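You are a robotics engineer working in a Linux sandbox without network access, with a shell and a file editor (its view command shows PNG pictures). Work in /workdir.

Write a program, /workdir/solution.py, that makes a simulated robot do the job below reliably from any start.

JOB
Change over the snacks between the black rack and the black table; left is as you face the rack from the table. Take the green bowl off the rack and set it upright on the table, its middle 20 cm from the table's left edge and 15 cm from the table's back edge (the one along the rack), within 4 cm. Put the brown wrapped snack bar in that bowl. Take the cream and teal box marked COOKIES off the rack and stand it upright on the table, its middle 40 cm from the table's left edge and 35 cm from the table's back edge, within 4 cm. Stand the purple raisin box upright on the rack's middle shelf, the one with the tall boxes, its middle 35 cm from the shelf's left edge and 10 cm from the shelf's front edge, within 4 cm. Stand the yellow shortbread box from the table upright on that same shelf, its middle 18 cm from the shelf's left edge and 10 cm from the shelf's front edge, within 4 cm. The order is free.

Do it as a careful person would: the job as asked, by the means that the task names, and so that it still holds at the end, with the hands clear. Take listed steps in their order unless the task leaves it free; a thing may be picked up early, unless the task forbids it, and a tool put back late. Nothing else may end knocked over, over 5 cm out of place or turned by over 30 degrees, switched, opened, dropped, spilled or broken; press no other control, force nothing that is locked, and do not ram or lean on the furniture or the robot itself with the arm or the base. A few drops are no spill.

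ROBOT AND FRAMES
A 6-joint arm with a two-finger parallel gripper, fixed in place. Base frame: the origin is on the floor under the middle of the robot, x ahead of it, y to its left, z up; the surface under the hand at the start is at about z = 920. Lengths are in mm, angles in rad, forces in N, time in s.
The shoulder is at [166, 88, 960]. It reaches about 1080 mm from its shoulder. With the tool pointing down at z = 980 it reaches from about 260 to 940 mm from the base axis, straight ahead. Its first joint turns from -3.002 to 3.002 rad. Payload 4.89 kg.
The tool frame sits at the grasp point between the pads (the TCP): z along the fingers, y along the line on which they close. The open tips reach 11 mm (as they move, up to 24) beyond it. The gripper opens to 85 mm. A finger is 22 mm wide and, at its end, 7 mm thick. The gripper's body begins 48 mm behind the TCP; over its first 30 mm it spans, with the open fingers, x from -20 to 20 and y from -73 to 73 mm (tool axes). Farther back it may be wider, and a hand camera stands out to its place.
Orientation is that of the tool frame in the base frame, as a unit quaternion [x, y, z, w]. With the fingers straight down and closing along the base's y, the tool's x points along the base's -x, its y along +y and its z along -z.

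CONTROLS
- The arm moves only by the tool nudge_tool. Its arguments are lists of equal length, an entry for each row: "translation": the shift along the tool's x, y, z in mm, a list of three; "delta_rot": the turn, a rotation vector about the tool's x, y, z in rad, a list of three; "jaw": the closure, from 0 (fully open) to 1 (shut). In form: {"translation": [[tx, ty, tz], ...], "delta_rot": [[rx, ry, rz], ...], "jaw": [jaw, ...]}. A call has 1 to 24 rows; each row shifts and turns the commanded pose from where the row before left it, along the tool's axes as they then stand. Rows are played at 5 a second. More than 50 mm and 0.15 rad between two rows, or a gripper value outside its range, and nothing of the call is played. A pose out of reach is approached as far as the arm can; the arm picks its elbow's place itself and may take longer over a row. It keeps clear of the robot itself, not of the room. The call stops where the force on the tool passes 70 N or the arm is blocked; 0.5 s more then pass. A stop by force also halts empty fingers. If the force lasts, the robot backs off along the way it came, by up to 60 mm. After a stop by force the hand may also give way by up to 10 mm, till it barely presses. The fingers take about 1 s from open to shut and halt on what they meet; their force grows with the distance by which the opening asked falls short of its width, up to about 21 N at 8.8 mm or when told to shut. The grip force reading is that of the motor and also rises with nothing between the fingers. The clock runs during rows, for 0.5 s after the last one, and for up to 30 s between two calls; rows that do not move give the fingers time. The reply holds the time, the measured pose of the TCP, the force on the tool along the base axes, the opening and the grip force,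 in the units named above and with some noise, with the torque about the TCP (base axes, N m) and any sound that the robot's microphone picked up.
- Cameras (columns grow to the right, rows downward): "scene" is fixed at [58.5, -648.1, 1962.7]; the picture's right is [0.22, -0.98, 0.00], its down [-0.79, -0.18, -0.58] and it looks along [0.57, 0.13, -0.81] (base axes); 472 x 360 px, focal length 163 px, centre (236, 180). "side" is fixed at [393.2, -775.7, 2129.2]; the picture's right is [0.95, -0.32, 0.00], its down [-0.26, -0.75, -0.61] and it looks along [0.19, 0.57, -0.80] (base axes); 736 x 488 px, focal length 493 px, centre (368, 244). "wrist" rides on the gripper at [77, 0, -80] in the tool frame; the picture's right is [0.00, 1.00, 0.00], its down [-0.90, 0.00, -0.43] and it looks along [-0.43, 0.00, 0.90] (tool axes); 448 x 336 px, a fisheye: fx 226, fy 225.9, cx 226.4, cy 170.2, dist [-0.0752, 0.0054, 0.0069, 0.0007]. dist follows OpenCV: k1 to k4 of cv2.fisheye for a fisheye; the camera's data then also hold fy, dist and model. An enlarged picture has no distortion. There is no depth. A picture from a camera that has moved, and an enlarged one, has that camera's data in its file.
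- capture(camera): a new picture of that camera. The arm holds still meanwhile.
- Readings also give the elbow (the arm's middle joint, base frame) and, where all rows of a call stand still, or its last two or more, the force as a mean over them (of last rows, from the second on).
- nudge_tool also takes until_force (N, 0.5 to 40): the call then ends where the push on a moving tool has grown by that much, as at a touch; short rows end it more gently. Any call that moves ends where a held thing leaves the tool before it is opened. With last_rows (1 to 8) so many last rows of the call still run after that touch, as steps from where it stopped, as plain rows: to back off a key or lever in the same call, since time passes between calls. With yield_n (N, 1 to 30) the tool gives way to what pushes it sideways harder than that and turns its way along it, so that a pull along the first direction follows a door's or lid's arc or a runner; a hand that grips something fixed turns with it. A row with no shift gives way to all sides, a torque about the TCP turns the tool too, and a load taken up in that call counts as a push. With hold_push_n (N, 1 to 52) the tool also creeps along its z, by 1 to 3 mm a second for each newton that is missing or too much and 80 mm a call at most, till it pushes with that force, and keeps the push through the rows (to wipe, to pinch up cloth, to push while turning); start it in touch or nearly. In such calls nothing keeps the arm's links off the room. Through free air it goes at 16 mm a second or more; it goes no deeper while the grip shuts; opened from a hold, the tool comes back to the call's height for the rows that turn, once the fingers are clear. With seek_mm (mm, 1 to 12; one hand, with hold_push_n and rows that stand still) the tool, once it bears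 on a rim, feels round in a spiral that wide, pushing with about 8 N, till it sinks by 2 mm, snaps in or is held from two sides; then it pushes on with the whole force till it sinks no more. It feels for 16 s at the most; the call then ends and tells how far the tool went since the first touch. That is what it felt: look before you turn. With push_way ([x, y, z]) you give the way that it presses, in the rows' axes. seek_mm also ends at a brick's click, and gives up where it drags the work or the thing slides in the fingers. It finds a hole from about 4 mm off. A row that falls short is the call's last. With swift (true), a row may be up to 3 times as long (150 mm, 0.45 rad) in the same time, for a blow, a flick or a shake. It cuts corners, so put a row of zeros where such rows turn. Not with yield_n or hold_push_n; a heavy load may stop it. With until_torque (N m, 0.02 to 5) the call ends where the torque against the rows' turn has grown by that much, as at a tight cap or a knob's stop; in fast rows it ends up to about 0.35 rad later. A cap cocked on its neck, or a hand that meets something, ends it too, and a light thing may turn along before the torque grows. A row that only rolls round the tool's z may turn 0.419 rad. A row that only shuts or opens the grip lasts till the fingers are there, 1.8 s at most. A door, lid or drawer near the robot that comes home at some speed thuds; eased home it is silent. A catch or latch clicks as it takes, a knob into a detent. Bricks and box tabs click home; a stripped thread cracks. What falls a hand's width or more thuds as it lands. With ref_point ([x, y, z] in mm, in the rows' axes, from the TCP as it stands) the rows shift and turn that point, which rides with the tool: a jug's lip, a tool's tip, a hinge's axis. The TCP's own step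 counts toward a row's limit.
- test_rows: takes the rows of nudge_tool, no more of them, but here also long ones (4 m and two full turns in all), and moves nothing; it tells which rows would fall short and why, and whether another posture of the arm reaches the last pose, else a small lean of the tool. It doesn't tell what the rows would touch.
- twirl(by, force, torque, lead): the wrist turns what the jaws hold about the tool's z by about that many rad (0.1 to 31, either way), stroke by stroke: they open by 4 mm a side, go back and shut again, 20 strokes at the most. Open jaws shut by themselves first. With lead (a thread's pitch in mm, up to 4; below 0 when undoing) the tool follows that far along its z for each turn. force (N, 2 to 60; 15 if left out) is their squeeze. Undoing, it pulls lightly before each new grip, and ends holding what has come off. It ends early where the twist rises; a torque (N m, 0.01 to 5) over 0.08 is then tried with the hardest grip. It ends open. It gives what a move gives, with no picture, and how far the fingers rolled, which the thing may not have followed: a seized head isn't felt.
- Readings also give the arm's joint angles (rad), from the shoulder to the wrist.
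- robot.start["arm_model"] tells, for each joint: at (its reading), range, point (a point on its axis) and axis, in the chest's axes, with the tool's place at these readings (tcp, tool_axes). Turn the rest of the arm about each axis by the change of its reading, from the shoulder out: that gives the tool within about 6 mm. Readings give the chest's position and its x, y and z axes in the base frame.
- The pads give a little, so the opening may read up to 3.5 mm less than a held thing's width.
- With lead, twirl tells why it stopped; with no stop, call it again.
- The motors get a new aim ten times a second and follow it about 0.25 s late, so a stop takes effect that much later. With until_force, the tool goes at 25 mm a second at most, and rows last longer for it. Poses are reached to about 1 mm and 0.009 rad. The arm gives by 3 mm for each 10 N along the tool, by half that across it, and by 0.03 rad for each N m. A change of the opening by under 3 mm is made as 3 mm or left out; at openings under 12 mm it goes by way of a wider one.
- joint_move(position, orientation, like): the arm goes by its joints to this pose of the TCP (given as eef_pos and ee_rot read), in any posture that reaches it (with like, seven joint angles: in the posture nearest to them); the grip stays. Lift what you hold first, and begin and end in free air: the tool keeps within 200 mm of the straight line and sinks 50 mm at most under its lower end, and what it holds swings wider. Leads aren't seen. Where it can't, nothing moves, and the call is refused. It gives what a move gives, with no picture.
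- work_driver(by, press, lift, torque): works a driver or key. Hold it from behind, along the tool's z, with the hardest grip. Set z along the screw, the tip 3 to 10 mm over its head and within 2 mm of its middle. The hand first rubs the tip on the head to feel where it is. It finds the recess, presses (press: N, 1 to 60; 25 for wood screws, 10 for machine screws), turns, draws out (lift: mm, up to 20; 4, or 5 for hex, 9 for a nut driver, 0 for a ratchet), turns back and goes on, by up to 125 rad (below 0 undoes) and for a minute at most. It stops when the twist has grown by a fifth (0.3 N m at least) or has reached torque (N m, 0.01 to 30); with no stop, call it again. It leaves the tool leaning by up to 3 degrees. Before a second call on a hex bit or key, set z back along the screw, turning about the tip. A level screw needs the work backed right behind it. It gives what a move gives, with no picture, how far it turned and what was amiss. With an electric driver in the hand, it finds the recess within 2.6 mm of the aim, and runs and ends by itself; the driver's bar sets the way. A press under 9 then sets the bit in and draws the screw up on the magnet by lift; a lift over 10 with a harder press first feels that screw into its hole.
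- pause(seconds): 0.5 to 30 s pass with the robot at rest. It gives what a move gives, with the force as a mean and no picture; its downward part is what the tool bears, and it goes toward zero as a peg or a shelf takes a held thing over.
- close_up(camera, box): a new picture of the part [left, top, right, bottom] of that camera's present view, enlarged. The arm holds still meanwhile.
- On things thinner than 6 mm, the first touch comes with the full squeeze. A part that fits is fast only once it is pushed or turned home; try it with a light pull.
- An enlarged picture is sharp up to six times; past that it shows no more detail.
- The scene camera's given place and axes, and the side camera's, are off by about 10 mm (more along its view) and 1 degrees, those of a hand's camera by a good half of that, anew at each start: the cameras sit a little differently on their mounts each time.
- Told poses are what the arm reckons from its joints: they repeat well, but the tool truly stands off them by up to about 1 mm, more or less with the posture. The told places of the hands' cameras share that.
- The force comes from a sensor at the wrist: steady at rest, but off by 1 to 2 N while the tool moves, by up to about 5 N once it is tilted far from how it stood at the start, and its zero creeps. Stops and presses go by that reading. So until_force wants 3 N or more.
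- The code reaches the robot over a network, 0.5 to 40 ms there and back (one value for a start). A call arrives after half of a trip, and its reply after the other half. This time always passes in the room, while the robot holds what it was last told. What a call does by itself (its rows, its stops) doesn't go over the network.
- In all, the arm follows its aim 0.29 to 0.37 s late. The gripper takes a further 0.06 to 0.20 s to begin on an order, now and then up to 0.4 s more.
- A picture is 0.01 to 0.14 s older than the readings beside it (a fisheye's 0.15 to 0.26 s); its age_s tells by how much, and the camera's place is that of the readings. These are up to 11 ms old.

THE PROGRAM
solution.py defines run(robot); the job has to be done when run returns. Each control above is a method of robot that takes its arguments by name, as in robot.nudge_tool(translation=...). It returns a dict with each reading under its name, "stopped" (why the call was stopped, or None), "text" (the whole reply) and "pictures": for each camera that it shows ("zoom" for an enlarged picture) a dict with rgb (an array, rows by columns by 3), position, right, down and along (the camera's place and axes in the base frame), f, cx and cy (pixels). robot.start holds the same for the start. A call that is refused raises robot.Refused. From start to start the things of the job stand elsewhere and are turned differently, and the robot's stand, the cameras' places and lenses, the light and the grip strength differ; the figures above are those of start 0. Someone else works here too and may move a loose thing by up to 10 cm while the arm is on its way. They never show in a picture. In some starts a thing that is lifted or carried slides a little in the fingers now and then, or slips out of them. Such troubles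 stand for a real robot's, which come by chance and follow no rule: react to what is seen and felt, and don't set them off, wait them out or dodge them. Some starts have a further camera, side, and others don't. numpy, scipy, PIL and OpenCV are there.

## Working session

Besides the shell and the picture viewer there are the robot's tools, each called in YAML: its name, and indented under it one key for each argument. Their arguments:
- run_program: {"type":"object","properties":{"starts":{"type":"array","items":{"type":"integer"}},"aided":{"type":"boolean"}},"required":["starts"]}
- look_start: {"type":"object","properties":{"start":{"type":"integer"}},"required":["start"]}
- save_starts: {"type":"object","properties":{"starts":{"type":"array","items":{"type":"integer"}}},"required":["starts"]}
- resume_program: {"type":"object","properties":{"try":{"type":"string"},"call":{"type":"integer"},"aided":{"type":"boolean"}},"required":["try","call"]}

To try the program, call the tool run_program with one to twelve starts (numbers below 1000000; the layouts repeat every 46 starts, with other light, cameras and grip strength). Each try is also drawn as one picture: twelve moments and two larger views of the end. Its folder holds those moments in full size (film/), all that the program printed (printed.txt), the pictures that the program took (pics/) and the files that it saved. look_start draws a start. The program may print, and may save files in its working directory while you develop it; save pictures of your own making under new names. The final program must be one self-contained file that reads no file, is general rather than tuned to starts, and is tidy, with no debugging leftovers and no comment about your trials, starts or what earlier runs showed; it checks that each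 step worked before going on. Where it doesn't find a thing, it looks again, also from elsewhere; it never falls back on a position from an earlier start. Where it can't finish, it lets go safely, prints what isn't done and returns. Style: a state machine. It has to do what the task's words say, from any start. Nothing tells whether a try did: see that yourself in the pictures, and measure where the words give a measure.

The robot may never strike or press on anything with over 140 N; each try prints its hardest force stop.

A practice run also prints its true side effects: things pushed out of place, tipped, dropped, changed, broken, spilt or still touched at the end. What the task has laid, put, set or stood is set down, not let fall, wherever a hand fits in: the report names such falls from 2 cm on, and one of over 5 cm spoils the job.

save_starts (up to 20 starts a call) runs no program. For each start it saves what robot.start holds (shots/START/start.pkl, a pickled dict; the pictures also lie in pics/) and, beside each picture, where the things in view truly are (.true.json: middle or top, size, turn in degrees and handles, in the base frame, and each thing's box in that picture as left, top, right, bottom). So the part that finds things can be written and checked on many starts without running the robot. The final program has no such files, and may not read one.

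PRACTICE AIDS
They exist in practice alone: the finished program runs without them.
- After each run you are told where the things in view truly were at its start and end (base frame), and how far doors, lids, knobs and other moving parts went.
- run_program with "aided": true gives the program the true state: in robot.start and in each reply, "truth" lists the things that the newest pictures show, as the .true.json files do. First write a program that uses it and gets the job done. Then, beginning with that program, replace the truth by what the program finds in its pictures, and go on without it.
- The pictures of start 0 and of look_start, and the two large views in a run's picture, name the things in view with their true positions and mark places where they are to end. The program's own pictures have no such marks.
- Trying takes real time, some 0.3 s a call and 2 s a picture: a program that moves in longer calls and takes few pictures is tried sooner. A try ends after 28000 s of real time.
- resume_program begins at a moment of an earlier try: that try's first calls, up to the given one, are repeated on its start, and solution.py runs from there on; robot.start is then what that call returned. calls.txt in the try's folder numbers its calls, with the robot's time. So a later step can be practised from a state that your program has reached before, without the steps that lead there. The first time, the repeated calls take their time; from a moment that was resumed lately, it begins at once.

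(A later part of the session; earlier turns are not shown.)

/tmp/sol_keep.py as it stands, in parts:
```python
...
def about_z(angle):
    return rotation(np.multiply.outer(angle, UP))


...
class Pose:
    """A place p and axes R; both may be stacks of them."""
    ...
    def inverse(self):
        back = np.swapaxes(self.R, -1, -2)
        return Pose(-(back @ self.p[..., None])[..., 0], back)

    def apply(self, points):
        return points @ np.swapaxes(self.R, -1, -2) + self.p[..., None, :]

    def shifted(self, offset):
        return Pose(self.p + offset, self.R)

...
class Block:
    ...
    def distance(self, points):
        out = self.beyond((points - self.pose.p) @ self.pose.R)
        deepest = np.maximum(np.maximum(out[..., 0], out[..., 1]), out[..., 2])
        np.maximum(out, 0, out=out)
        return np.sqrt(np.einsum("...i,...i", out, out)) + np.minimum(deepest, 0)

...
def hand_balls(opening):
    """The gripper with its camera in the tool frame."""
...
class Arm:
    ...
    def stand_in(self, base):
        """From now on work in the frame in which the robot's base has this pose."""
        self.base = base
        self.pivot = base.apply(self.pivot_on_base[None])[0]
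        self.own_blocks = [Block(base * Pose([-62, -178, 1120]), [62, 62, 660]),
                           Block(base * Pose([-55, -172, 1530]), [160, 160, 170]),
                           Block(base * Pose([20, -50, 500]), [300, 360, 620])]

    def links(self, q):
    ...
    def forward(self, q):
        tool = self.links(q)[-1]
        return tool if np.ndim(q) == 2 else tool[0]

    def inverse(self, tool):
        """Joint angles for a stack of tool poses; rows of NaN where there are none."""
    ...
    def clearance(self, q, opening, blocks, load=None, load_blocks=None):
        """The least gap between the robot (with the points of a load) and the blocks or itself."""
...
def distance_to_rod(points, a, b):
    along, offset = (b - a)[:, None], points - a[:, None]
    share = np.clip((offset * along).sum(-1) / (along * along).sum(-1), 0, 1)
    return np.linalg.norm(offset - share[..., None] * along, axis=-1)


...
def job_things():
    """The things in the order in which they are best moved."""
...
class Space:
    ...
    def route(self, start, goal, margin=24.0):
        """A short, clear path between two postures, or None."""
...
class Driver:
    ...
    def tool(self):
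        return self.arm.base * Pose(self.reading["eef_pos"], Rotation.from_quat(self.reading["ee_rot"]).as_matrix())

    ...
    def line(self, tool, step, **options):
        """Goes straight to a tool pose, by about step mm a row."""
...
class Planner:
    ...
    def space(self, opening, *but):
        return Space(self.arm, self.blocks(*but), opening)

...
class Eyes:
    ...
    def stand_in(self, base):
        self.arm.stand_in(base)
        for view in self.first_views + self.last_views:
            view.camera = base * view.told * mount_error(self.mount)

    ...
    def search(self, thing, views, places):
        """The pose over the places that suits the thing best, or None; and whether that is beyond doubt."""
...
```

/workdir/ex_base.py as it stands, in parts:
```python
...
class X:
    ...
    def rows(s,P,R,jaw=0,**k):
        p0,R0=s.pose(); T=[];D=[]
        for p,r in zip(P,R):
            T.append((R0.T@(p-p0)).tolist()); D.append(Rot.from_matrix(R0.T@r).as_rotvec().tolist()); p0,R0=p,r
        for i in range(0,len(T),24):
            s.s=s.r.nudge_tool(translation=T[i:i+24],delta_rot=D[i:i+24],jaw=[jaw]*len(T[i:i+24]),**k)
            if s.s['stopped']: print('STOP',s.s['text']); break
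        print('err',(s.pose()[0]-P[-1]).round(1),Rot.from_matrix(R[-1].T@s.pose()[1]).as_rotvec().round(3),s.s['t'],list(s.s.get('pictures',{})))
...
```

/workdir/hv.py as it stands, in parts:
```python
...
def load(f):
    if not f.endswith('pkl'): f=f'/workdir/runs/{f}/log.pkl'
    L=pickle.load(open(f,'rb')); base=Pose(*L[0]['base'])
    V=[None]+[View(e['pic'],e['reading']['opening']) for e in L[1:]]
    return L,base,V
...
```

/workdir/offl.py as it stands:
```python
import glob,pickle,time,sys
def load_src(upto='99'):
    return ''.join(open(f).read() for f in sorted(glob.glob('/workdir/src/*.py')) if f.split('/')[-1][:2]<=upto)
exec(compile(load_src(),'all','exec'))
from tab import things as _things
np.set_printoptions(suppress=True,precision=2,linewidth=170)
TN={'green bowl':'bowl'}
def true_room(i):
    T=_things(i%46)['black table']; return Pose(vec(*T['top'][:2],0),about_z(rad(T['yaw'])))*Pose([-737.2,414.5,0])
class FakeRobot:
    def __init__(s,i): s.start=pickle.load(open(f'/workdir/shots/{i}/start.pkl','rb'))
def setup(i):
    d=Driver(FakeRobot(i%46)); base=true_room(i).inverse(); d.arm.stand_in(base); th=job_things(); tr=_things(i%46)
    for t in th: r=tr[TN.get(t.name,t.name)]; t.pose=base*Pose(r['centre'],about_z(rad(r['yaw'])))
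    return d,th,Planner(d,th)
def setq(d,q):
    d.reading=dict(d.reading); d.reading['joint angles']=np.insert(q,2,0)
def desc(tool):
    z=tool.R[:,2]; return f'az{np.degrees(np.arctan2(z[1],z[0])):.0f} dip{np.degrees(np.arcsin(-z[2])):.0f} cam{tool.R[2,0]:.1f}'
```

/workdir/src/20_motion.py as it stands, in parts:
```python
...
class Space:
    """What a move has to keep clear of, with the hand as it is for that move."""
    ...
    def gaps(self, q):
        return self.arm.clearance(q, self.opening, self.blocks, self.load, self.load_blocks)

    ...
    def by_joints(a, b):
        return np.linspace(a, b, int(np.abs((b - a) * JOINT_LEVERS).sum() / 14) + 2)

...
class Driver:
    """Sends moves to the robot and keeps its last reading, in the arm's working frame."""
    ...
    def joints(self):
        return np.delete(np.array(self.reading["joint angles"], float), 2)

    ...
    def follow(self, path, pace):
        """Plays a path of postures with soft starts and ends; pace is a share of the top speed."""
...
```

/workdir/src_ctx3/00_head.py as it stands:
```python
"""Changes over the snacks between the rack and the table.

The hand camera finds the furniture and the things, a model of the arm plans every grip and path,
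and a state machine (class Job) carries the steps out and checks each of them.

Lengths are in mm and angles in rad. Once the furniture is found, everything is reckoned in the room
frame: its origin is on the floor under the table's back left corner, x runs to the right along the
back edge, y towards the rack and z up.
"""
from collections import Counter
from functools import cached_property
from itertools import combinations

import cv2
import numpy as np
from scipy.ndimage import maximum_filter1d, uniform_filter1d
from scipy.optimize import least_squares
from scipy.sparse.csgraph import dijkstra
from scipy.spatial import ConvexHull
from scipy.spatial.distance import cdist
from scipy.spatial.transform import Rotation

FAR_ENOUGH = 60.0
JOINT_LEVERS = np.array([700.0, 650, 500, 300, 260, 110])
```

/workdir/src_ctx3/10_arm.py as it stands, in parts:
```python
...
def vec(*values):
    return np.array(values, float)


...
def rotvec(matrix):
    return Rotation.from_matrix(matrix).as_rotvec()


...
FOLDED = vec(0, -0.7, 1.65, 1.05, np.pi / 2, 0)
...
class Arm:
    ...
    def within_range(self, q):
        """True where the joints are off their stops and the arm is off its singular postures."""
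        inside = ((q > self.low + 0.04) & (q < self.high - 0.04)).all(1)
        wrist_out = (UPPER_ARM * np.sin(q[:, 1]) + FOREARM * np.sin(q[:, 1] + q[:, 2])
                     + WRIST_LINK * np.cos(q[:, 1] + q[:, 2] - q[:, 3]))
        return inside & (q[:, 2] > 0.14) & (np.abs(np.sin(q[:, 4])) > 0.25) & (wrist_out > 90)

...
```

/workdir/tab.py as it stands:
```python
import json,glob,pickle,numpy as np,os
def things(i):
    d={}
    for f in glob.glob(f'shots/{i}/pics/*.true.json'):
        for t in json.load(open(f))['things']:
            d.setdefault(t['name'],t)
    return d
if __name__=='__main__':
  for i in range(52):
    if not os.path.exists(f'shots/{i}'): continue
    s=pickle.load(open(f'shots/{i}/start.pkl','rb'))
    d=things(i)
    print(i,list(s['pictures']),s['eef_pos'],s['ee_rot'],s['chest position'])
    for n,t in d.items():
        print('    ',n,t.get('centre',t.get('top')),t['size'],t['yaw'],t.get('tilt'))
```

resume_program:
  try: "032_start158"
  call: 154

```text
start 158: the program ran to its end; ended at 391 s after 0 calls; force stops 0; side effects: none; picture: runs/034_start158/film.png
truly, at the start (base frame, mm): bowl middle [725.0, -91.0, 1290.0], turned -126.0 degrees; black table top [674.0, -764.0, 920.0], turned -45.0 degrees; cookie box middle [860.0, -215.0, 1327.0], turned 19.0 degrees; raisin box middle [313.0, -377.0, 987.0], turned 142.0 degrees; rack's box shelf top [941.0, 47.0, 1265.0], turned -45.0 degrees; shortbread box middle [615.0, -570.0, 957.0], turned -145.0 degrees; snack bar middle [700.0, -382.0, 931.0], turned 162.0 degrees; mug middle [754.0, -161.0, 1614.0], turned -98.0 degrees
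truly, at the end (base frame, mm): bowl middle [477.0, -199.0, 945.0], turned -23.0 degrees; black table top [674.0, -764.0, 920.0], turned -45.0 degrees; cookie box middle [481.0, -479.0, 982.0], turned 26.0 degrees; raisin box middle [313.0, -377.0, 987.0], turned 142.0 degrees; rack's box shelf top [941.0, 47.0, 1265.0], turned -45.0 degrees; shortbread box middle [610.0, 80.0, 1302.0], turned -85.0 degrees; snack bar middle [700.0, -382.0, 931.0], turned 162.0 degrees; camera power brick middle [149.0, -368.0, 935.0], turned -45.0 degrees; camera low-voltage lead middle [173.0, -262.0, 913.0]
t: 390.9
eef_pos: [244.8, -312.4, 1091.6]
ee_rot: [0.603, 0.672, -0.027, 0.43]
wrist_force: [-0.5, 2.2, 2.0]
ft_torque: [0.0, 0.08, -0.07]
opening: 85.2
grasp_force: 0.0
joint angles: [-2.073, -0.991, 0.0, 2.517, 1.864, 0.731, -0.459]
elbow: [237.9, 308.0, 1193.0]
joints allow a turn about the tool's z of: [3.491, -2.618]
the upper arm leant on something, up to 66 N
chest position: [-1.3, 0.5, 960.0]
chest axes: [[1.0, -0.0001, 0.0015], [0.0001, 1.0, -0.0006], [-0.0015, 0.0006, 1.0]]
hardest press of base, trunk or arm so far: 95 N
stops so far: 3
stopped in row 13: the arm was blocked (upper arm on something outside); the commanded pose is now the measured one
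```

resume_program:
  try: "032_start158"
  call: 192

```text
start 158: the program ran to its end; ended at 497 s after 0 calls; force stops 0; side effects: none; picture: runs/035_start158/film.png
truly, at the start (base frame, mm): bowl middle [725.0, -91.0, 1290.0], turned -126.0 degrees; black table top [674.0, -764.0, 920.0], turned -45.0 degrees; cookie box middle [860.0, -215.0, 1327.0], turned 19.0 degrees; raisin box middle [313.0, -377.0, 987.0], turned 142.0 degrees; rack's box shelf top [941.0, 47.0, 1265.0], turned -45.0 degrees; shortbread box middle [615.0, -570.0, 957.0], turned -145.0 degrees; snack bar middle [700.0, -382.0, 931.0], turned 162.0 degrees; mug middle [754.0, -161.0, 1614.0], turned -98.0 degrees
truly, at the end (base frame, mm): bowl middle [477.0, -199.0, 945.0], turned -23.0 degrees; black table top [674.0, -764.0, 920.0], turned -45.0 degrees; cookie box middle [481.0, -479.0, 982.0], turned 26.0 degrees; raisin box middle [313.0, -377.0, 987.0], turned 142.0 degrees; rack's box shelf top [941.0, 47.0, 1265.0], turned -45.0 degrees; shortbread box middle [610.0, 80.0, 1302.0], turned -85.0 degrees; snack bar middle [700.0, -382.0, 931.0], turned 162.0 degrees; camera power brick middle [149.0, -368.0, 935.0], turned -45.0 degrees; camera low-voltage lead middle [173.0, -262.0, 913.0]
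t: 496.6
eef_pos: [246.5, -314.1, 1087.3]
ee_rot: [0.538, 0.72, -0.063, 0.434]
wrist_force: [0.1, 1.9, 2.0]
ft_torque: [0.04, 0.16, -0.08]
opening: 85.2
grasp_force: 0.0
joint angles: [-2.075, -0.988, 0.0, 2.536, 1.89, 0.714, -0.634]
elbow: [236.9, 307.0, 1194.0]
joints allow a turn about the tool's z of: [3.665, -2.443]
the upper arm leant on something, up to 74 N
chest position: [-1.7, 0.6, 960.0]
chest axes: [[1.0, -0.0001, 0.002], [0.0001, 1.0, -0.0008], [-0.002, 0.0008, 1.0]]
hardest press of base, trunk or arm so far: 95 N
stops so far: 6
stopped in row 15: the arm was blocked (upper arm on something outside); the commanded pose is now the measured one
```

```bash
cd /workdir; python - <<'E'
from offl import *
print(np.array([setup(i)[0].arm.pivot[:2] for i in range(46)]).round().T)
d,th,P=setup(158); print(d.arm.base.p)
E
cat src/00_head.py src/10_arm.py src/15_room.py src/20_motion.py > solution.py; cat >> solution.py <<'E'
def run(robot):
    d=Driver(robot); q=d.joints; print(q)
    for goal in ([-0.8,*FOLDED[1:5],q[5]],[-0.8,-0.3,1.1,0.8,1.57,q[5]],[-1.8,-0.3,1.1,0.8,1.57,q[5]]):
        print(d.follow(Space.by_joints(d.joints,np.array(goal)),0.8),d.joints)
    for k in range(30):
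        r=d.follow(Space.by_joints(d.joints,d.joints-vec(0.03,0,0,0,0,0)),0.15); print(r,d.joints,d.reading['chest position'])
        if r or 'leant' in d.reading['text'] or d.joints[0]<-2.45: print(d.reading['text']); break
E
```

```text
[[-237. -230. -287. -287. -280. -337. -287. -220. -287. -287. -338. -287. -287. -287. -188. -187. -288. -287. -287. -288. -238. -287. -237. -287. -338. -287. -280.
  -187. -270. -287. -287. -187. -237. -287. -287. -330. -270. -187. -287. -288. -237. -220. -188. -237. -287. -330.]
 [-358. -440. -358. -357. -340. -408. -458. -400. -458. -258. -508. -408. -357. -458. -358. -458. -458. -458. -458. -359. -308. -359. -308. -359. -358. -359. -340.
  -458. -499. -458. -359. -458. -309. -359. -408. -340. -500. -458. -357. -408. -309. -450. -358. -358. -308. -441.]]
[-280.33 -350.15   -0.  ]
```

run_program:
  starts: [158]
  aided: true

```text
start 158: the program ran to its end; ended at 58 s after 33 calls; force stops 0; side effects: none; picture: runs/036_start158/film.png
truly, at the start (base frame, mm): bowl middle [725.0, -91.0, 1290.0], turned -126.0 degrees; black table top [674.0, -764.0, 920.0], turned -45.0 degrees; cookie box middle [860.0, -215.0, 1327.0], turned 19.0 degrees; raisin box middle [313.0, -377.0, 987.0], turned 142.0 degrees; rack's box shelf top [941.0, 47.0, 1265.0], turned -45.0 degrees; shortbread box middle [615.0, -570.0, 957.0], turned -145.0 degrees; snack bar middle [700.0, -382.0, 931.0], turned 162.0 degrees; mug middle [754.0, -161.0, 1614.0], turned -98.0 degrees
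truly, at the end (base frame, mm): bowl middle [725.0, -91.0, 1290.0], turned -126.0 degrees; black table top [674.0, -764.0, 920.0], turned -45.0 degrees; cookie box middle [860.0, -215.0, 1327.0], turned 19.0 degrees; raisin box middle [313.0, -377.0, 987.0], turned 142.0 degrees; rack's box shelf top [941.0, 47.0, 1265.0], turned -45.0 degrees; shortbread box middle [615.0, -570.0, 957.0], turned -145.0 degrees; snack bar middle [700.0, -382.0, 931.0], turned 162.0 degrees
[-0.983  0.176  0.169  0.346  1.569 -0.981]
None [-0.805 -0.698  1.648  1.044  1.567 -0.981]
None [-0.796 -0.302  1.101  0.803  1.571 -0.977]
the arm fell short [-1.269 -0.3    1.1    0.803  1.571 -0.979]
None [-1.267 -0.3    1.1    0.803  1.571 -0.979] [0.2, -0.1, 959.9]
None [-1.267 -0.3    1.1    0.803  1.571 -0.979] [0.2, -0.1, 959.9]
None [-1.267 -0.3    1.1    0.803  1.571 -0.979] [0.2, -0.1, 959.9]
None [-1.267 -0.3    1.1    0.803  1.571 -0.979] [0.2, -0.1, 959.9]
None [-1.267 -0.3    1.1    0.803  1.571 -0.979] [0.2, -0.1, 959.9]
None [-1.267 -0.3    1.1    0.803  1.571 -0.979] [0.2, -0.1, 959.9]
None [-1.267 -0.3    1.1    0.803  1.571 -0.979] [0.2, -0.1, 959.9]
None [-1.267 -0.3    1.1    0.803  1.571 -0.979] [0.2, -0.1, 959.9]
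None [-1.267 -0.3    1.1    0.803  1.571 -0.979] [0.2, -0.1, 959.9]
None [-1.267 -0.3    1.1    0.803  1.571 -0.979] [0.2, -0.1, 959.9]
None [-1.267 -0.3    1.1    0.803  1.571 -0.979] [0.2, -0.1, 959.9]
None [-1.267 -0.3    1.1    0.803  1.571 -0.979] [0.2, -0.1, 959.9]
None [-1.267 -0.3    1.1    0.803  1.571 -0.979] [0.2, -0.1, 959.9]
None [-1.267 -0.3    1.1    0.803  1.571 -0.979] [0.2, -0.1, 959.9]
None [-1.267 -0.3    1.1    0.803  1.571 -0.979] [0.2, -0.1, 959.9]
None [-1.267 -0.3    1.1    0.803  1.571 -0.979] [0.2, -0.1, 959.9]
None [-1.267 -0.3    1.1    0.803  1.571 -0.979] [0.2, -0.1, 959.9]
None [-1.267 -0.3    1.1    0.803  1.571 -0.979] [0.2, -0.1, 959.9]
None [-1.267 -0.3    1.1    0.803  1.571 -0.979] [0.2, -0.1, 959.9]
None [-1.267 -0.3    1.1    0.803  1.571 -0.979] [0.2, -0.1, 959.9]
None [-1.267 -0.3    1.1    0.803  1.571 -0.979] [0.2, -0.1, 959.9]
None [-1.267 -0.3    1.1    0.803  1.571 -0.979] [0.2, -0.1, 959.9]
None [-1.267 -0.3    1.1    0.803  1.571 -0.979] [0.2, -0.1, 959.9]
None [-1.267 -0.3    1.1    0.803  1.571 -0.979] [0.2, -0.1, 959.9]
None [-1.267 -0.3    1.1    0.803  1.571 -0.979] [0.2, -0.1, 959.9]
None [-1.267 -0.3    1.1    0.803  1.571 -0.979] [0.2, -0.1, 959.9]
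None [-1.267 -0.3    1.1    0.803  1.571 -0.979] [0.2, -0.1, 959.9]
None [-1.267 -0.3    1.1    0.803  1.571 -0.979] [0.2, -0.1, 959.9]
None [-1.267 -0.3    1.1    0.803  1.571 -0.979] [0.2, -0.1, 959.9]
None [-1.267 -0.3    1.1    0.803  1.571 -0.979] [0.2, -0.1, 959.9]
```

```bash
cd /workdir; cat > b3.py <<'E'
from offl import *
d,th,P=setup(158); arm=d.arm
sp=P.space(85)
for q in ([-0.1,0.35,0.25,0.6,-1],[-0.15,0.35,0.2,0.8,-1],[-0.2,0.45,0.25,0.7,-1]):
    Q=np.array([[a,*q] for a in np.arange(-1,-2.5,-0.2)]); print(sp.gaps(Q),arm.within_range(Q))
print(arm.base.p,arm.base.yaw)
E
python b3.py
cat src/00_head.py src/10_arm.py src/15_room.py src/20_motion.py > solution.py; cat >> solution.py <<'E'
def run(robot):
    d=Driver(robot); q=d.joints; print(q)
    for goal in ([-1,-0.15,0.35,0.2,0.8,-1],[-1.9,-0.15,0.35,0.2,0.8,-1]):
        print(d.follow(Space.by_joints(d.joints,np.array(goal)),0.6),d.joints)
    for k in range(16):
        q=d.joints
        r=d.follow(Space.by_joints(d.joints,d.joints-vec(0.04,0,0,0,0,0)),0.15); print(r,d.joints,d.reading['chest position'])
        if r or 'leant' in d.reading['text'] or d.joints[0]>q[0]-0.01: print(d.reading['text']); break
E
```

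```text
[13.78 49.57 45.78 41.92 38.92 37.   36.32 36.94] [ True  True  True  True  True  True  True  True]
[25.89 60.   60.   60.   60.   60.   60.   48.19] [ True  True  True  True  True  True  True  True]
[11.86 53.72 60.   60.   60.   60.   60.   59.47] [ True  True  True  True  True  True  True  True]
[-280.33 -350.15   -0.  ] 0.7853981633974484
```

run_program:
  starts: [158]
  aided: true

```text
start 158: the program ran to its end; ended at 37 s after 18 calls; force stops 0; side effects: none; picture: runs/037_start158/film.png
truly, at the start (base frame, mm): bowl middle [725.0, -91.0, 1290.0], turned -126.0 degrees; black table top [674.0, -764.0, 920.0], turned -45.0 degrees; cookie box middle [860.0, -215.0, 1327.0], turned 19.0 degrees; raisin box middle [313.0, -377.0, 987.0], turned 142.0 degrees; rack's box shelf top [941.0, 47.0, 1265.0], turned -45.0 degrees; shortbread box middle [615.0, -570.0, 957.0], turned -145.0 degrees; snack bar middle [700.0, -382.0, 931.0], turned 162.0 degrees; mug middle [754.0, -161.0, 1614.0], turned -98.0 degrees
truly, at the end (base frame, mm): bowl middle [725.0, -91.0, 1290.0], turned -126.0 degrees; black table top [674.0, -764.0, 920.0], turned -45.0 degrees; cookie box middle [860.0, -215.0, 1327.0], turned 19.0 degrees; raisin box middle [313.0, -377.0, 987.0], turned 142.0 degrees; rack's box shelf top [941.0, 47.0, 1265.0], turned -45.0 degrees; shortbread box middle [615.0, -570.0, 957.0], turned -145.0 degrees; snack bar middle [700.0, -382.0, 931.0], turned 162.0 degrees
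[-0.983  0.176  0.169  0.346  1.569 -0.981]
None [-0.997 -0.147  0.347  0.201  0.801 -0.991]
None [-1.908 -0.147  0.34   0.185  0.796 -1.012]
None [-1.939 -0.148  0.347  0.197  0.796 -1.002] [0.2, -0.1, 959.9]
None [-1.983 -0.15   0.349  0.194  0.796 -1.005] [0.2, -0.1, 959.9]
None [-2.021 -0.148  0.349  0.195  0.796 -1.007] [0.2, -0.1, 959.9]
None [-2.066 -0.148  0.347  0.188  0.794 -1.011] [0.2, -0.1, 959.9]
None [-2.101 -0.161  0.37   0.211  0.792 -1.   ] [0.2, -0.1, 959.9]
None [-2.138 -0.157  0.368  0.208  0.792 -1.004] [0.2, -0.1, 959.9]
None [-2.182 -0.155  0.365  0.202  0.792 -1.009] [0.2, -0.1, 959.9]
None [-2.217 -0.152  0.363  0.208  0.794 -0.995] [0.2, -0.1, 959.9]
None [-2.257 -0.15   0.36   0.202  0.794 -1.   ] [0.2, -0.1, 959.9]
None [-2.3   -0.154  0.365  0.202  0.794 -0.998] [0.2, -0.1, 959.9]
None [-2.325 -0.159  0.379  0.229  0.799 -0.979] [0.2, -0.1, 959.9]
None [-2.37  -0.157  0.375  0.22   0.798 -0.988] [0.2, -0.1, 959.9]
None [-2.407 -0.159  0.379  0.223  0.798 -0.983] [0.2, -0.1, 959.9]
None [-2.454 -0.155  0.372  0.209  0.796 -0.995] [0.2, -0.1, 959.9]
None [-2.489 -0.161  0.382  0.223  0.796 -0.984] [0.2, -0.1, 959.9]
None [-2.536 -0.164  0.382  0.218  0.796 -0.99 ] [0.2, -0.1, 959.9]
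```

```bash
cd /workdir; cat > probe_tail.py <<'E'
def run(robot):
    np.set_printoptions(suppress=True,precision=2,linewidth=200)
    d=Driver(robot); arm=d.arm
    T=[t for t in robot.start['truth'] if t['name']=='black table'][0]
    arm.stand_in((Pose(vec(*T['top'][:2],0),about_z(rad(T['yaw'])))*Pose([-737.2,414.5,0])).inverse())
    th=job_things(); tr={t['name']:t for t in robot.start['truth']}
    for t in th: r=tr[{'green bowl':'bowl'}.get(t.name,t.name)]; t.pose=arm.base*Pose(r['centre'],about_z(rad(r['yaw'])))
    sp=Planner(d,th).space(85)
    for name,R,z0 in PROBES:
        c=vec(330,-620,z0); tool=Pose(c+242*R[:,2],R); q=arm.inverse(tool)[0]; print(name,q,sp.gaps(q))
        path=sp.route(d.joints,q)
        if path is None: print('no route'); continue
        print(d.follow(path,0.7))
        for k in range(30):
            r=d.line(d.tool.shifted(-UP*3),1)
            g=Space(arm,[TABLE],85).gaps(d.joints)
            if r or 'leant' in d.reading['text'] or np.abs(d.reading['chest position'][:2]).max()>0.6 or g<-12: print('centre z',(d.tool.p-242*d.tool.R[:,2])[2],'model gap',g,d.reading['text'][-330:]); break
        d.line(tool,5)
PROBES=[('wrist2',aim(rad(-35.),0.,np.pi/2),1140),('wrist3',aim(rad(-35.),rad(-90.),np.pi/2),1040)]
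E
cat > b3.py <<'E'
from offl import *
exec(open('probe_tail.py').read())
d,th,P=setup(158); arm=d.arm; sp=P.space(85)
for name,R,z0 in PROBES:
    c=vec(330,-620,z0); tool=Pose(c+242*R[:,2],R); q=arm.inverse(tool)[0]; print(name,q,sp.gaps(q),arm.links(q)[3])
E
python b3.py
```

```text
wrist2 [-1.5   0.8   1.35  3.72  1.47  1.57] [54.] [[0. 0. 1.]]
wrist3 [nan nan nan nan nan nan] [-inf] [[nan nan nan]]
```

```bash
cd /workdir; sed -i "s/aim(rad(-35.),rad(-90.),np.pi\/2),1040/aim(rad(-35.),rad(-88.),np.pi\/2),1040/" probe_tail.py; cat >> b3.py <<'E'
for x in (330,400,450):
  for dip in (-88,-80,-70):
    R=aim(rad(-35.),rad(dip),np.pi/2); c=vec(x,-620,1040); q=arm.inverse(Pose(c+242*R[:,2],R))[0]; print(x,dip,q,sp.gaps(q))
    R=aim(rad(145.),rad(dip),np.pi/2); c=vec(x,-620,1040); q=arm.inverse(Pose(c+242*R[:,2],R))[0]; print(x,dip,q,sp.gaps(q))
E
python b3.py
```

```text
wrist2 [-1.5   0.8   1.35  3.72  1.47  1.57] [54.] [[0. 0. 1.]]
wrist3 [nan nan nan nan nan nan] [-inf] [[nan nan nan]]
330 -88 [nan nan nan nan nan nan] [-inf]
330 -88 [nan nan nan nan nan nan] [-inf]
330 -80 [nan nan nan nan nan nan] [-inf]
330 -80 [-1.5   1.02  0.88 -1.07  1.59 -1.47] [24.85]
330 -70 [nan nan nan nan nan nan] [-inf]
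330 -70 [-1.5   0.99  0.9  -0.91  1.61 -1.48] [2.13]
400 -88 [nan nan nan nan nan nan] [-inf]
400 -88 [nan nan nan nan nan nan] [-inf]
400 -80 [-1.43  1.29  0.43  4.68  1.56  1.6 ] [-34.29]
400 -80 [nan nan nan nan nan nan] [-inf]
400 -70 [-1.43  1.28  0.49  4.56  1.56  1.6 ] [-31.47]
400 -70 [nan nan nan nan nan nan] [-inf]
450 -88 [nan nan nan nan nan nan] [-inf]
450 -88 [nan nan nan nan nan nan] [-inf]
450 -80 [nan nan nan nan nan nan] [-inf]
450 -80 [nan nan nan nan nan nan] [-inf]
450 -70 [nan nan nan nan nan nan] [-inf]
450 -70 [nan nan nan nan nan nan] [-inf]
```

```bash
cd /workdir; sed -i "s/,('wrist3'.*/]/" probe_tail.py; tail -1 probe_tail.py; cat src/00_head.py src/10_arm.py src/15_room.py src/20_motion.py src/30_plan.py probe_tail.py > solution.py
```

```text
PROBES=[('wrist2',aim(rad(-35.),0.,np.pi/2),1140)]
```

run_program:
  starts: [158]
  aided: true

```text
start 158: the program ran to its end; ended at 42 s after 23 calls; force stops 0; side effects: none; picture: runs/038_start158/film.png
truly, at the start (base frame, mm): bowl middle [725.0, -91.0, 1290.0], turned -126.0 degrees; black table top [674.0, -764.0, 920.0], turned -45.0 degrees; cookie box middle [860.0, -215.0, 1327.0], turned 19.0 degrees; raisin box middle [313.0, -377.0, 987.0], turned 142.0 degrees; rack's box shelf top [941.0, 47.0, 1265.0], turned -45.0 degrees; shortbread box middle [615.0, -570.0, 957.0], turned -145.0 degrees; snack bar middle [700.0, -382.0, 931.0], turned 162.0 degrees; mug middle [754.0, -161.0, 1614.0], turned -98.0 degrees
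truly, at the end (base frame, mm): bowl middle [725.0, -91.0, 1290.0], turned -126.0 degrees; black table top [674.0, -764.0, 920.0], turned -45.0 degrees; cookie box middle [860.0, -215.0, 1327.0], turned 19.0 degrees; raisin box middle [313.0, -377.0, 987.0], turned 142.0 degrees; rack's box shelf top [941.0, 47.0, 1265.0], turned -45.0 degrees; shortbread box middle [615.0, -570.0, 957.0], turned -145.0 degrees; snack bar middle [700.0, -382.0, 931.0], turned 162.0 degrees; can of tuna middle [645.0, -903.0, 939.0], turned -45.0 degrees
wrist2 [-1.5   0.8   1.35  3.72  1.47  1.57] [54.]
None
centre z 1086.0944533645454 model gap [-0.64] ]
opening: 85.2
grasp_force: 0.1
joint angles: [-1.494, 0.88, 0.0, 1.367, 3.824, 1.48, 1.571]
elbow: [92.1, -326.1, 1231.0]
joints allow a turn about the tool's z of: [1.396, -4.538]
the forearm leant on something, up to 13 N
chest position: [0.2, 0.1, 959.9]
chest axes: [[1.0, 0.0, 0.0], [0.0, 1.0, -0.0002], [0.0, 0.0002, 1.0]]
```

```bash
cd /workdir; python - <<'E'
s=open('probe_tail.py').read()
s=s[:s.index("    for name,R,z0")]+'''    for q2,q1 in PROBES:
        q=vec(q1,q2,2.4,2.2,0.6,-1.1); print(q,sp.gaps(q))
        path=sp.route(d.joints,q,15)
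        if path is None: print('no route'); continue
        print(d.follow(path,0.5)); 
        for k in range(30):
            q[0]-=0.01
            r=d.line(arm.forward(q),1)
            if r or 'leant' in d.reading['text'] or np.abs(d.reading['chest position'][:2]).max()>0.6:
                left,elbow=arm.links(d.joints)[:2]; print(d.joints.tolist(),'cap',elbow+213*left,sp.gaps(d.joints),d.reading['text'][-250:]); break
        else: print('free',d.joints,sp.gaps(d.joints))
        q[0]=q1; d.line(arm.forward(q),3)
PROBES=[(-1.0,-1.98),(-1.25,-1.98),(-0.75,-1.95)]
'''
open('probe_tail.py','w').write(s)
E
cat > b3.py <<'E'
from offl import *
exec(open('probe_tail.py').read())
d,th,P=setup(158); arm=d.arm; sp=P.space(85)
for q2,q1 in PROBES:
    Q=np.array([vec(q1-a,q2,2.4,2.2,0.6,-1.1) for a in np.arange(0,0.31,0.05)]); print(sp.gaps(Q),arm.within_range(Q),arm.forward(Q[0]).p)
E
python b3.py
```

```text
[ 60.    55.05  35.83  16.53  -2.83 -22.24 -41.69] [ True  True  True  True  True  True  True] [ 144.92 -367.89 1232.79]
[ 60.    60.    48.85  33.62  19.35   5.57 -13.3 ] [False False False False False False False] [ 117.88 -299.45 1272.89]
[ 26.43  27.23  26.33  12.12  -0.71 -11.39 -18.81] [ True  True  True  True  True  True  True] [ 170.8  -412.78 1175.73]
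```

```bash
cd /workdir; sed -i 's/^PROBES=.*/PROBES=[(-1.0,-1.98),(-0.75,-1.95),(-1.12,-1.98)]/; s/2.4,2.2,0.6,-1.1/2.55,2.0,0.6,-1.1/' probe_tail.py b3.py; python b3.py;  cat src/00_head.py src/10_arm.py src/15_room.py src/20_motion.py src/30_plan.py probe_tail.py > solution.py
```

```text
[ 53.65  55.05  35.83  16.53  -2.83 -22.24 -41.69] [ True  True  True  True  True  True  True] [ 140.29 -356.18 1118.24]
[ -5.12  15.24  20.4   12.12  -0.71 -11.39 -18.81] [ True  True  True  True  True  True  True] [ 154.78 -375.54 1067.85]
[ 60.    60.    48.8   31.29  11.89  -7.31 -26.04] [False False False False False False False] [ 132.85 -337.33 1139.1 ]
```

run_program:
  starts: [158]
  aided: true

```text
start 158: the program ran to its end; ended at 48 s after 24 calls; force stops 0; side effects: raisin box is still touched; picture: runs/039_start158/film.png
truly, at the start (base frame, mm): bowl middle [725.0, -91.0, 1290.0], turned -126.0 degrees; black table top [674.0, -764.0, 920.0], turned -45.0 degrees; cookie box middle [860.0, -215.0, 1327.0], turned 19.0 degrees; raisin box middle [313.0, -377.0, 987.0], turned 142.0 degrees; rack's box shelf top [941.0, 47.0, 1265.0], turned -45.0 degrees; shortbread box middle [615.0, -570.0, 957.0], turned -145.0 degrees; snack bar middle [700.0, -382.0, 931.0], turned 162.0 degrees; mug middle [754.0, -161.0, 1614.0], turned -98.0 degrees
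truly, at the end (base frame, mm): bowl middle [725.0, -91.0, 1290.0], turned -126.0 degrees; black table top [674.0, -764.0, 920.0], turned -45.0 degrees; cookie box middle [860.0, -215.0, 1327.0], turned 19.0 degrees; raisin box middle [309.0, -385.0, 984.0], turned 131.0 degrees; rack's box shelf top [941.0, 47.0, 1265.0], turned -45.0 degrees; shortbread box middle [615.0, -570.0, 957.0], turned -145.0 degrees; snack bar middle [700.0, -382.0, 931.0], turned 162.0 degrees; camera power brick middle [149.0, -368.0, 935.0], turned -45.0 degrees; camera low-voltage lead middle [173.0, -262.0, 913.0]
[-1.98 -1.    2.55  2.    0.6  -1.1 ] [53.44]
None
[-2.075, -1.002, 2.552, 1.988, 0.588, -1.11] cap [[-131.72   94.76 1188.81]] [37.25] 1.0, -0.0001, 0.0015], [0.0001, 1.0, -0.0006], [-0.0015, 0.0006, 1.0]]
hardest press of base, trunk or arm so far: 70 N
stops so far: 1
stopped in row 4: the arm was blocked (upper arm on something outside); the commanded pose is now the measured one
[-1.95 -0.75  2.55  2.    0.6  -1.1 ] [-4.61]
None
[-2.039, -0.752, 2.555, 2.007, 0.599, -1.098] cap [[-125.16   33.91 1270.29]] [22.51] tool's z of: [4.014, -1.92]
the upper arm leant on something, up to 30 N
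chest position: [-1.0, 0.4, 959.9]
chest axes: [[1.0, 0.0, 0.0012], [0.0, 1.0, -0.0005], [-0.0012, 0.0005, 1.0]]
hardest press of base, trunk or arm so far: 70 N
stops so far: 1
[-1.98 -1.12  2.55  2.    0.6  -1.1 ] [60.]
no route
```

```bash
cd /workdir
cat > probe_tail.py <<'E'
def run(robot):
    import pickle
    np.set_printoptions(suppress=True,precision=2,linewidth=200)
    d=Driver(robot); arm=d.arm; sp=Space(arm,[],85); rng=np.random.default_rng(0)
    q=d.joints
    for goal in ([max(q[0],-0.8),*FOLDED[1:5],q[5]],[-0.3,-0.4,1.8,1.6,1.57,0]): d.follow(Space.by_joints(d.joints,np.array(goal)),0.8)
    q0=d.joints; out=[]
    while len(out)<500:
        g=rng.uniform([-2.2,-1.1,0.5,-0.5,0.3,-3],[1,1,2.85,4.6,2.85,3])
        path=np.linspace(q0,g,25)
        ok=arm.within_range(path)
        if not ok.all(): continue
        gaps=sp.gaps(path); T=arm.forward(path)
        if gaps.min()>45 and rng.random()>0.1 or gaps.min()<-40: continue
        st=T[:-1].inverse()*T[1:]
        try: r=robot.test_rows(translation=st.p.tolist(),delta_rot=rotvec(st.R).tolist(),jaw=[0.0]*24)
        except robot.Refused as e: print(e); continue
        out.append((path,r['text']))
        if len(out)<6: print(gaps.round(),{k:v for k,v in r.items() if k not in('truth','pictures')})
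    pickle.dump(out,open('self.pkl','wb'))
E
cat src/00_head.py src/10_arm.py src/15_room.py src/20_motion.py probe_tail.py > solution.py
```

```text
(no output)
```

run_program:
  starts: [158]
  aided: true

```text
start 158: the program ran to its end; ended at 12 s after 502 calls; force stops 0; side effects: none; picture: runs/040_start158/film.png
truly, at the start (base frame, mm): bowl middle [725.0, -91.0, 1290.0], turned -126.0 degrees; black table top [674.0, -764.0, 920.0], turned -45.0 degrees; cookie box middle [860.0, -215.0, 1327.0], turned 19.0 degrees; raisin box middle [313.0, -377.0, 987.0], turned 142.0 degrees; rack's box shelf top [941.0, 47.0, 1265.0], turned -45.0 degrees; shortbread box middle [615.0, -570.0, 957.0], turned -145.0 degrees; snack bar middle [700.0, -382.0, 931.0], turned 162.0 degrees; mug middle [754.0, -161.0, 1614.0], turned -98.0 degrees
truly, at the end (base frame, mm): bowl middle [725.0, -91.0, 1290.0], turned -126.0 degrees; black table top [674.0, -764.0, 920.0], turned -45.0 degrees; cookie box middle [860.0, -215.0, 1327.0], turned 19.0 degrees; raisin box middle [313.0, -377.0, 987.0], turned 142.0 degrees; rack's box shelf top [941.0, 47.0, 1265.0], turned -45.0 degrees; shortbread box middle [615.0, -570.0, 957.0], turned -145.0 degrees; snack bar middle [700.0, -382.0, 931.0], turned 162.0 degrees
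[60. 60. 60. 60. 60. 60. 60. 60. 60. 60. 60. 60. 60. 60. 60. 60. 60. 60. 60. 55. 52. 50. 46. 39. 31.] {'stopped': None, 'text': 'every row is in reach', 'every row is in reach': ''}
[60. 60. 60. 60. 60. 60. 60. 59. 59. 58. 57. 55. 53. 52. 51. 48. 46. 44. 43. 42. 43. 39. 30. 21. 13.] {'stopped': None, 'text': "would fall short: row 23, 24 (row 23: the arm would meet the robot's body; short by 4.0 mm and 0.017 rad; no clear posture reaches the last pose from here; it does with the tool turned by [-0.227, -0.07, 0.122] rad about the base axes)", 'would fall short': "row 23, 24 (row 23: the arm would meet the robot's body; short by 4.0 mm and 0.017 rad; no clear posture reaches the last pose from here; it does with the tool turned by [-0.227, -0.07, 0.122] rad about the base axes)"}
[60. 60. 60. 60. 60. 60. 60. 60. 60. 56. 53. 54. 59. 60. 60. 60. 60. 60. 60. 60. 60. 51. 43. 34. 26.] {'stopped': None, 'text': 'every row is in reach', 'every row is in reach': ''}
[60. 60. 60. 60. 60. 60. 60. 60. 60. 60. 60. 60. 60. 60. 60. 60. 57. 52. 47. 42. 37. 33. 28. 23. 19.] {'stopped': None, 'text': 'every row is in reach', 'every row is in reach': ''}
[60. 60. 60. 60. 60. 60. 60. 60. 60. 60. 60. 60. 60. 60. 60. 60. 59. 57. 56. 55. 52. 50. 47. 45. 44.] {'stopped': None, 'text': 'every row is in reach', 'every row is in reach': ''}
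```

```bash
cd /workdir; cat > s1.py <<'E'
from offl import *
import re
D=pickle.load(open('runs/040_start158/self.pkl','rb'))
d=Driver(FakeRobot(20)); arm=d.arm
def parts(q):
    q=np.atleast_2d(q); left,elbow,wrist,link,tool=arm.links(q)
    shoulder=np.broadcast_to(arm.pivot,elbow.shape); centre=tool.p-HAND_LENGTH*tool.R[...,2]
    rods=dict(upper=(shoulder+138*left,elbow+138*left,48,9),elbow=(elbow+10*left,elbow+155*left,62,4),fore=(elbow+7*left,wrist+7*left,43,11),w1=(wrist-22*left,wrist+100*left,43,5),w2=(centre-123*link,centre-30*link,43,4),w3=(centre-26*tool.R[...,2],centre,43,2))
    B={k:(a[:,None]+np.linspace(0,1,n)[:,None]*(b-a)[:,None],np.full(n,float(r))) for k,(a,b,r,n) in rods.items()}
    h=hand_balls(85); P=tool.apply(h[:,:3]); B['flange']=(P[:,:5],h[:5,3]); B['plug']=(P[:,5:7],h[5:7,3]); B['cam']=(P[:,7:9],h[7:9,3]); B['fing']=(P[:,9:],h[9:,3])
    own=dict(base=(shoulder-160*UP,shoulder,70),sh=(shoulder,shoulder+150*left,65),upper=rods['upper'][:3],elbow=rods['elbow'][:3],fore=rods['fore'][:3],w1=rods['w1'][:3])
    G={}
    for k,(p,r) in B.items():
        for n,b in zip(('mast','head','stand'),arm.own_blocks): G[k+'-'+n]=(b.distance(p)-r).min(1)
        for n,(a,b,rr) in own.items():
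            if k in('upper','elbow','fore') or (k in('w1','w2','w3') and n in('fore','elbow','w1')) or (k=='flange' and n=='w1'): continue
            G[k+'-'+n]=(distance_to_rod(p,a,b)-r).min(1)-rr
    return G
from collections import defaultdict
bad=defaultdict(list); okmin=defaultdict(list); why=Counter(); rows=[]
for path,t in D:
    m=re.search(r'\(row (\d+): ([^;]*)',t); k=int(m[1]) if m else 25
    why[m and m[2]]+=1
    G=parts(path)
    for n,g in G.items(): okmin[n].append(g[:k].min())
    if m and 'body' in m[2]:
        n=min(G,key=lambda n:G[n][k]); bad[n].append((round(G[n][k]),round(G[n][k-1]))); rows.append((arm.clearance(path[k],85,[])[0],n,path[k]))
print(why)
for n in sorted(bad): print(n,sorted(bad[n])[-14:],len(bad[n]),'ok',np.sort(okmin[n])[:6].round())
for r in sorted(rows,key=lambda r:-r[0])[:25]: print(r)
for q in ([-0.35,0.55,1.42,1.91,2.59,1.38],[-1.71,-0.44,2.78,3.16,0.68,-0.66]):
    G=parts(q); print([(n,G[n].round()) for n in sorted(G,key=lambda n:G[n][0])[:4]])
E
python s1.py
```

```text
Counter({None: 346, "the arm would meet the robot's body": 154})
cam-fore [(-30, -27), (-13, -5), (-12, -12), (-7, 0)] 4 ok [-30. -29. -29. -27. -26. -23.]
cam-sh [(2, 12)] 1 ok [12. 35. 55. 58. 59. 63.]
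cam-w1 [(-5, -3), (2, 8), (17, 13)] 3 ok [-36. -35. -33. -29. -27. -27.]
elbow-head [(21, 23)] 1 ok [ 9. 11. 11. 12. 14. 14.]
elbow-mast [(-28, -13), (-28, -12), (-22, -7), (-21, -6), (-19, -13), (-16, -1), (-15, -1), (-14, -10), (-10, -18), (-6, -7), (-5, -13), (16, 23), (18, 26), (36, 48)] 16 ok [-32. -25. -23. -22. -19. -18.]
fing-base [(10, 24), (11, 19), (15, 20), (20, 32), (22, 29)] 5 ok [17. 19. 20. 21. 22. 24.]
fing-fore [(-9, 5), (-9, 8), (-7, 2), (-7, 2), (-6, 2), (-5, 2), (-5, 5), (-1, 5), (2, 11), (3, 10), (6, 13), (8, 16), (10, 17), (21, 30)] 17 ok [-9. -4. -1.  2.  2.  2.]
fing-mast [(-23, -7), (-19, -1), (-8, 3), (-6, 17), (-2, 17), (12, 19)] 6 ok [-12. -10.  -7.  -4.  -1.   3.]
fing-sh [(-14, -1), (3, 14), (3, 15), (4, 20), (5, 22), (9, 17), (10, 16), (10, 19), (16, 33), (19, 33), (21, 35), (25, 36), (26, 32), (32, 48)] 14 ok [-1.  8.  9. 13. 14. 15.]
fing-stand [(-15, -3), (-1, 10), (3, 23)] 3 ok [-3.  8. 10. 17. 17. 23.]
fing-upper [(-22, -19), (-10, -4), (-4, -1), (-2, 7), (4, 10), (13, 16), (17, 34), (18, 31), (32, 44), (36, 47)] 10 ok [-19.  -4.  -1.   4.   5.   7.]
fing-w1 [(14, 20), (15, 19), (16, 21), (18, 23), (19, 24), (20, 24), (21, 26), (21, 31), (22, 26), (23, 26), (28, 36), (37, 43), (41, 50), (45, 47)] 25 ok [ 2.  5.  6.  7. 10. 11.]
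flange-fore [(9, 20)] 1 ok [-1. 10. 10. 11. 16. 18.]
fore-head [(-37, -23), (-21, -7), (-19, -5), (-16, -3), (-15, -21), (-4, -7), (7, 17)] 7 ok [-26. -23. -21. -21. -21. -20.]
fore-mast [(-22, -7), (-12, 1), (-11, 4), (-4, 11), (-3, 13), (-2, 13), (1, 15), (2, 15), (6, 21), (25, 33), (25, 35), (30, 39), (31, 39), (43, 50)] 16 ok [-26. -22. -20. -16. -15. -14.]
fore-stand [(6, 29)] 1 ok [-0.  9. 18. 19. 23. 24.]
plug-fore [(7, 14), (11, 16)] 2 ok [ 2.  5.  6.  8.  9. 11.]
plug-upper [(19, 25)] 1 ok [10. 18. 24. 25. 37. 41.]
w1-head [(-23, -16), (-16, -14), (-13, -5), (-12, -12), (-10, 0), (-8, -8), (0, 4), (11, 22), (17, 30), (20, 31)] 10 ok [-25. -24. -22. -20. -17. -16.]
w1-mast [(-32, -26), (-31, -20), (-21, -12), (-7, -2)] 4 ok [-30. -26. -26. -21. -20. -18.]
w1-stand [(-20, 1), (-1, 23), (6, 26)] 3 ok [-0.  1.  9. 11. 23. 23.]
w2-sh [(26, 41), (31, 46)] 2 ok [18. 24. 24. 29. 31. 32.]
w2-stand [(-20, -11)] 1 ok [-11.   2.  17.  33.  33.  34.]
w3-sh [(20, 34)] 1 ok [  0.  34.  38.  79.  87. 102.]
(np.float64(44.82597741342829), 'fing-w1', array([-0.19, -0.39,  1.5 ,  2.61,  2.4 ,  1.37]))
(np.float64(43.32555861713995), 'fore-mast', array([ 0.38, -0.84,  2.07,  1.96,  2.28, -1.7 ]))
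(np.float64(40.835084577944315), 'fing-w1', array([-0.9 , -0.3 ,  1.31,  2.68,  2.37, -1.96]))
(np.float64(40.54769258559017), 'w2-sh', array([-0.14,  0.8 ,  2.76,  3.63,  2.09, -0.4 ]))
(np.float64(37.243273610425675), 'fing-w1', array([-1.01,  0.01,  0.71,  2.27,  2.36, -2.23]))
(np.float64(36.327326494306334), 'w2-sh', array([-0.86,  0.61,  2.77,  3.71,  1.74,  2.51]))
(np.float64(35.76658873275069), 'elbow-mast', array([-1.59,  0.55,  2.22,  0.73,  1.15,  0.43]))
(np.float64(35.63168428813175), 'fing-upper', array([-1.32,  0.56,  2.17,  0.73,  1.8 ,  0.11]))
(np.float64(32.23654303319613), 'fing-sh', array([-0.8 ,  0.1 ,  2.54,  1.64,  1.55,  1.05]))
(np.float64(31.64999721292736), 'fing-upper', array([-0.68,  0.4 ,  2.14,  0.57,  1.76, -2.02]))
(np.float64(30.73462019741075), 'fore-mast', array([ 0.45, -0.94,  2.43,  1.8 ,  2.08,  0.12]))
(np.float64(30.460839042457906), 'fore-mast', array([ 0.45, -0.79,  2.16,  2.02,  2.05, -2.  ]))
(np.float64(28.190510317422593), 'fing-w1', array([-0.43, -0.01,  1.47,  2.32,  2.48, -1.98]))
(np.float64(25.889819232861328), 'fing-sh', array([0.47, 0.38, 2.18, 0.6 , 1.8 , 1.14]))
(np.float64(25.442912666332063), 'fore-mast', array([ 0.47, -0.7 ,  2.49,  1.43,  0.57,  2.07]))
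(np.float64(25.307333241592573), 'fore-mast', array([ 0.47, -0.71,  2.33,  1.58,  0.97,  2.16]))
(np.float64(24.65982091217265), 'fing-sh', array([-1.39, -0.5 ,  2.61,  1.63,  1.3 ,  0.6 ]))
(np.float64(24.361746416354592), 'cam-w1', array([-0.06, -0.22,  0.99,  2.08,  2.6 , -1.35]))
(np.float64(23.48955859933666), 'w3-sh', array([-0.75,  0.33,  2.58, -0.22,  0.48,  2.62]))
(np.float64(23.425908408984967), 'fing-w1', array([0.16, 0.39, 0.52, 1.72, 2.57, 1.33]))
(np.float64(22.89382729941852), 'fing-w1', array([-0.18,  0.57,  1.23,  2.11,  2.52,  1.11]))
(np.float64(22.802049095098923), 'fing-w1', array([ 0.5 , -0.  ,  1.44,  3.  ,  2.53,  1.17]))
(np.float64(22.013105323705048), 'fing-w1', array([-0.94, -0.15,  2.31,  2.17,  2.52,  1.04]))
(np.float64(21.736938339283142), 'fing-base', array([-0.45, -0.44,  2.64,  1.67,  2.24, -2.07]))
(np.float64(21.577999376082246), 'fing-w1', array([ 0.88,  0.8 ,  0.8 ,  2.77,  2.63, -1.68]))
[('fing-w1', array([22.])), ('fing-fore', array([23.])), ('flange-fore', array([37.])), ('plug-w1', array([50.]))]
[('w2-sh', array([19.])), ('w2-upper', array([26.])), ('w1-mast', array([32.])), ('w1-base', array([38.]))]
```

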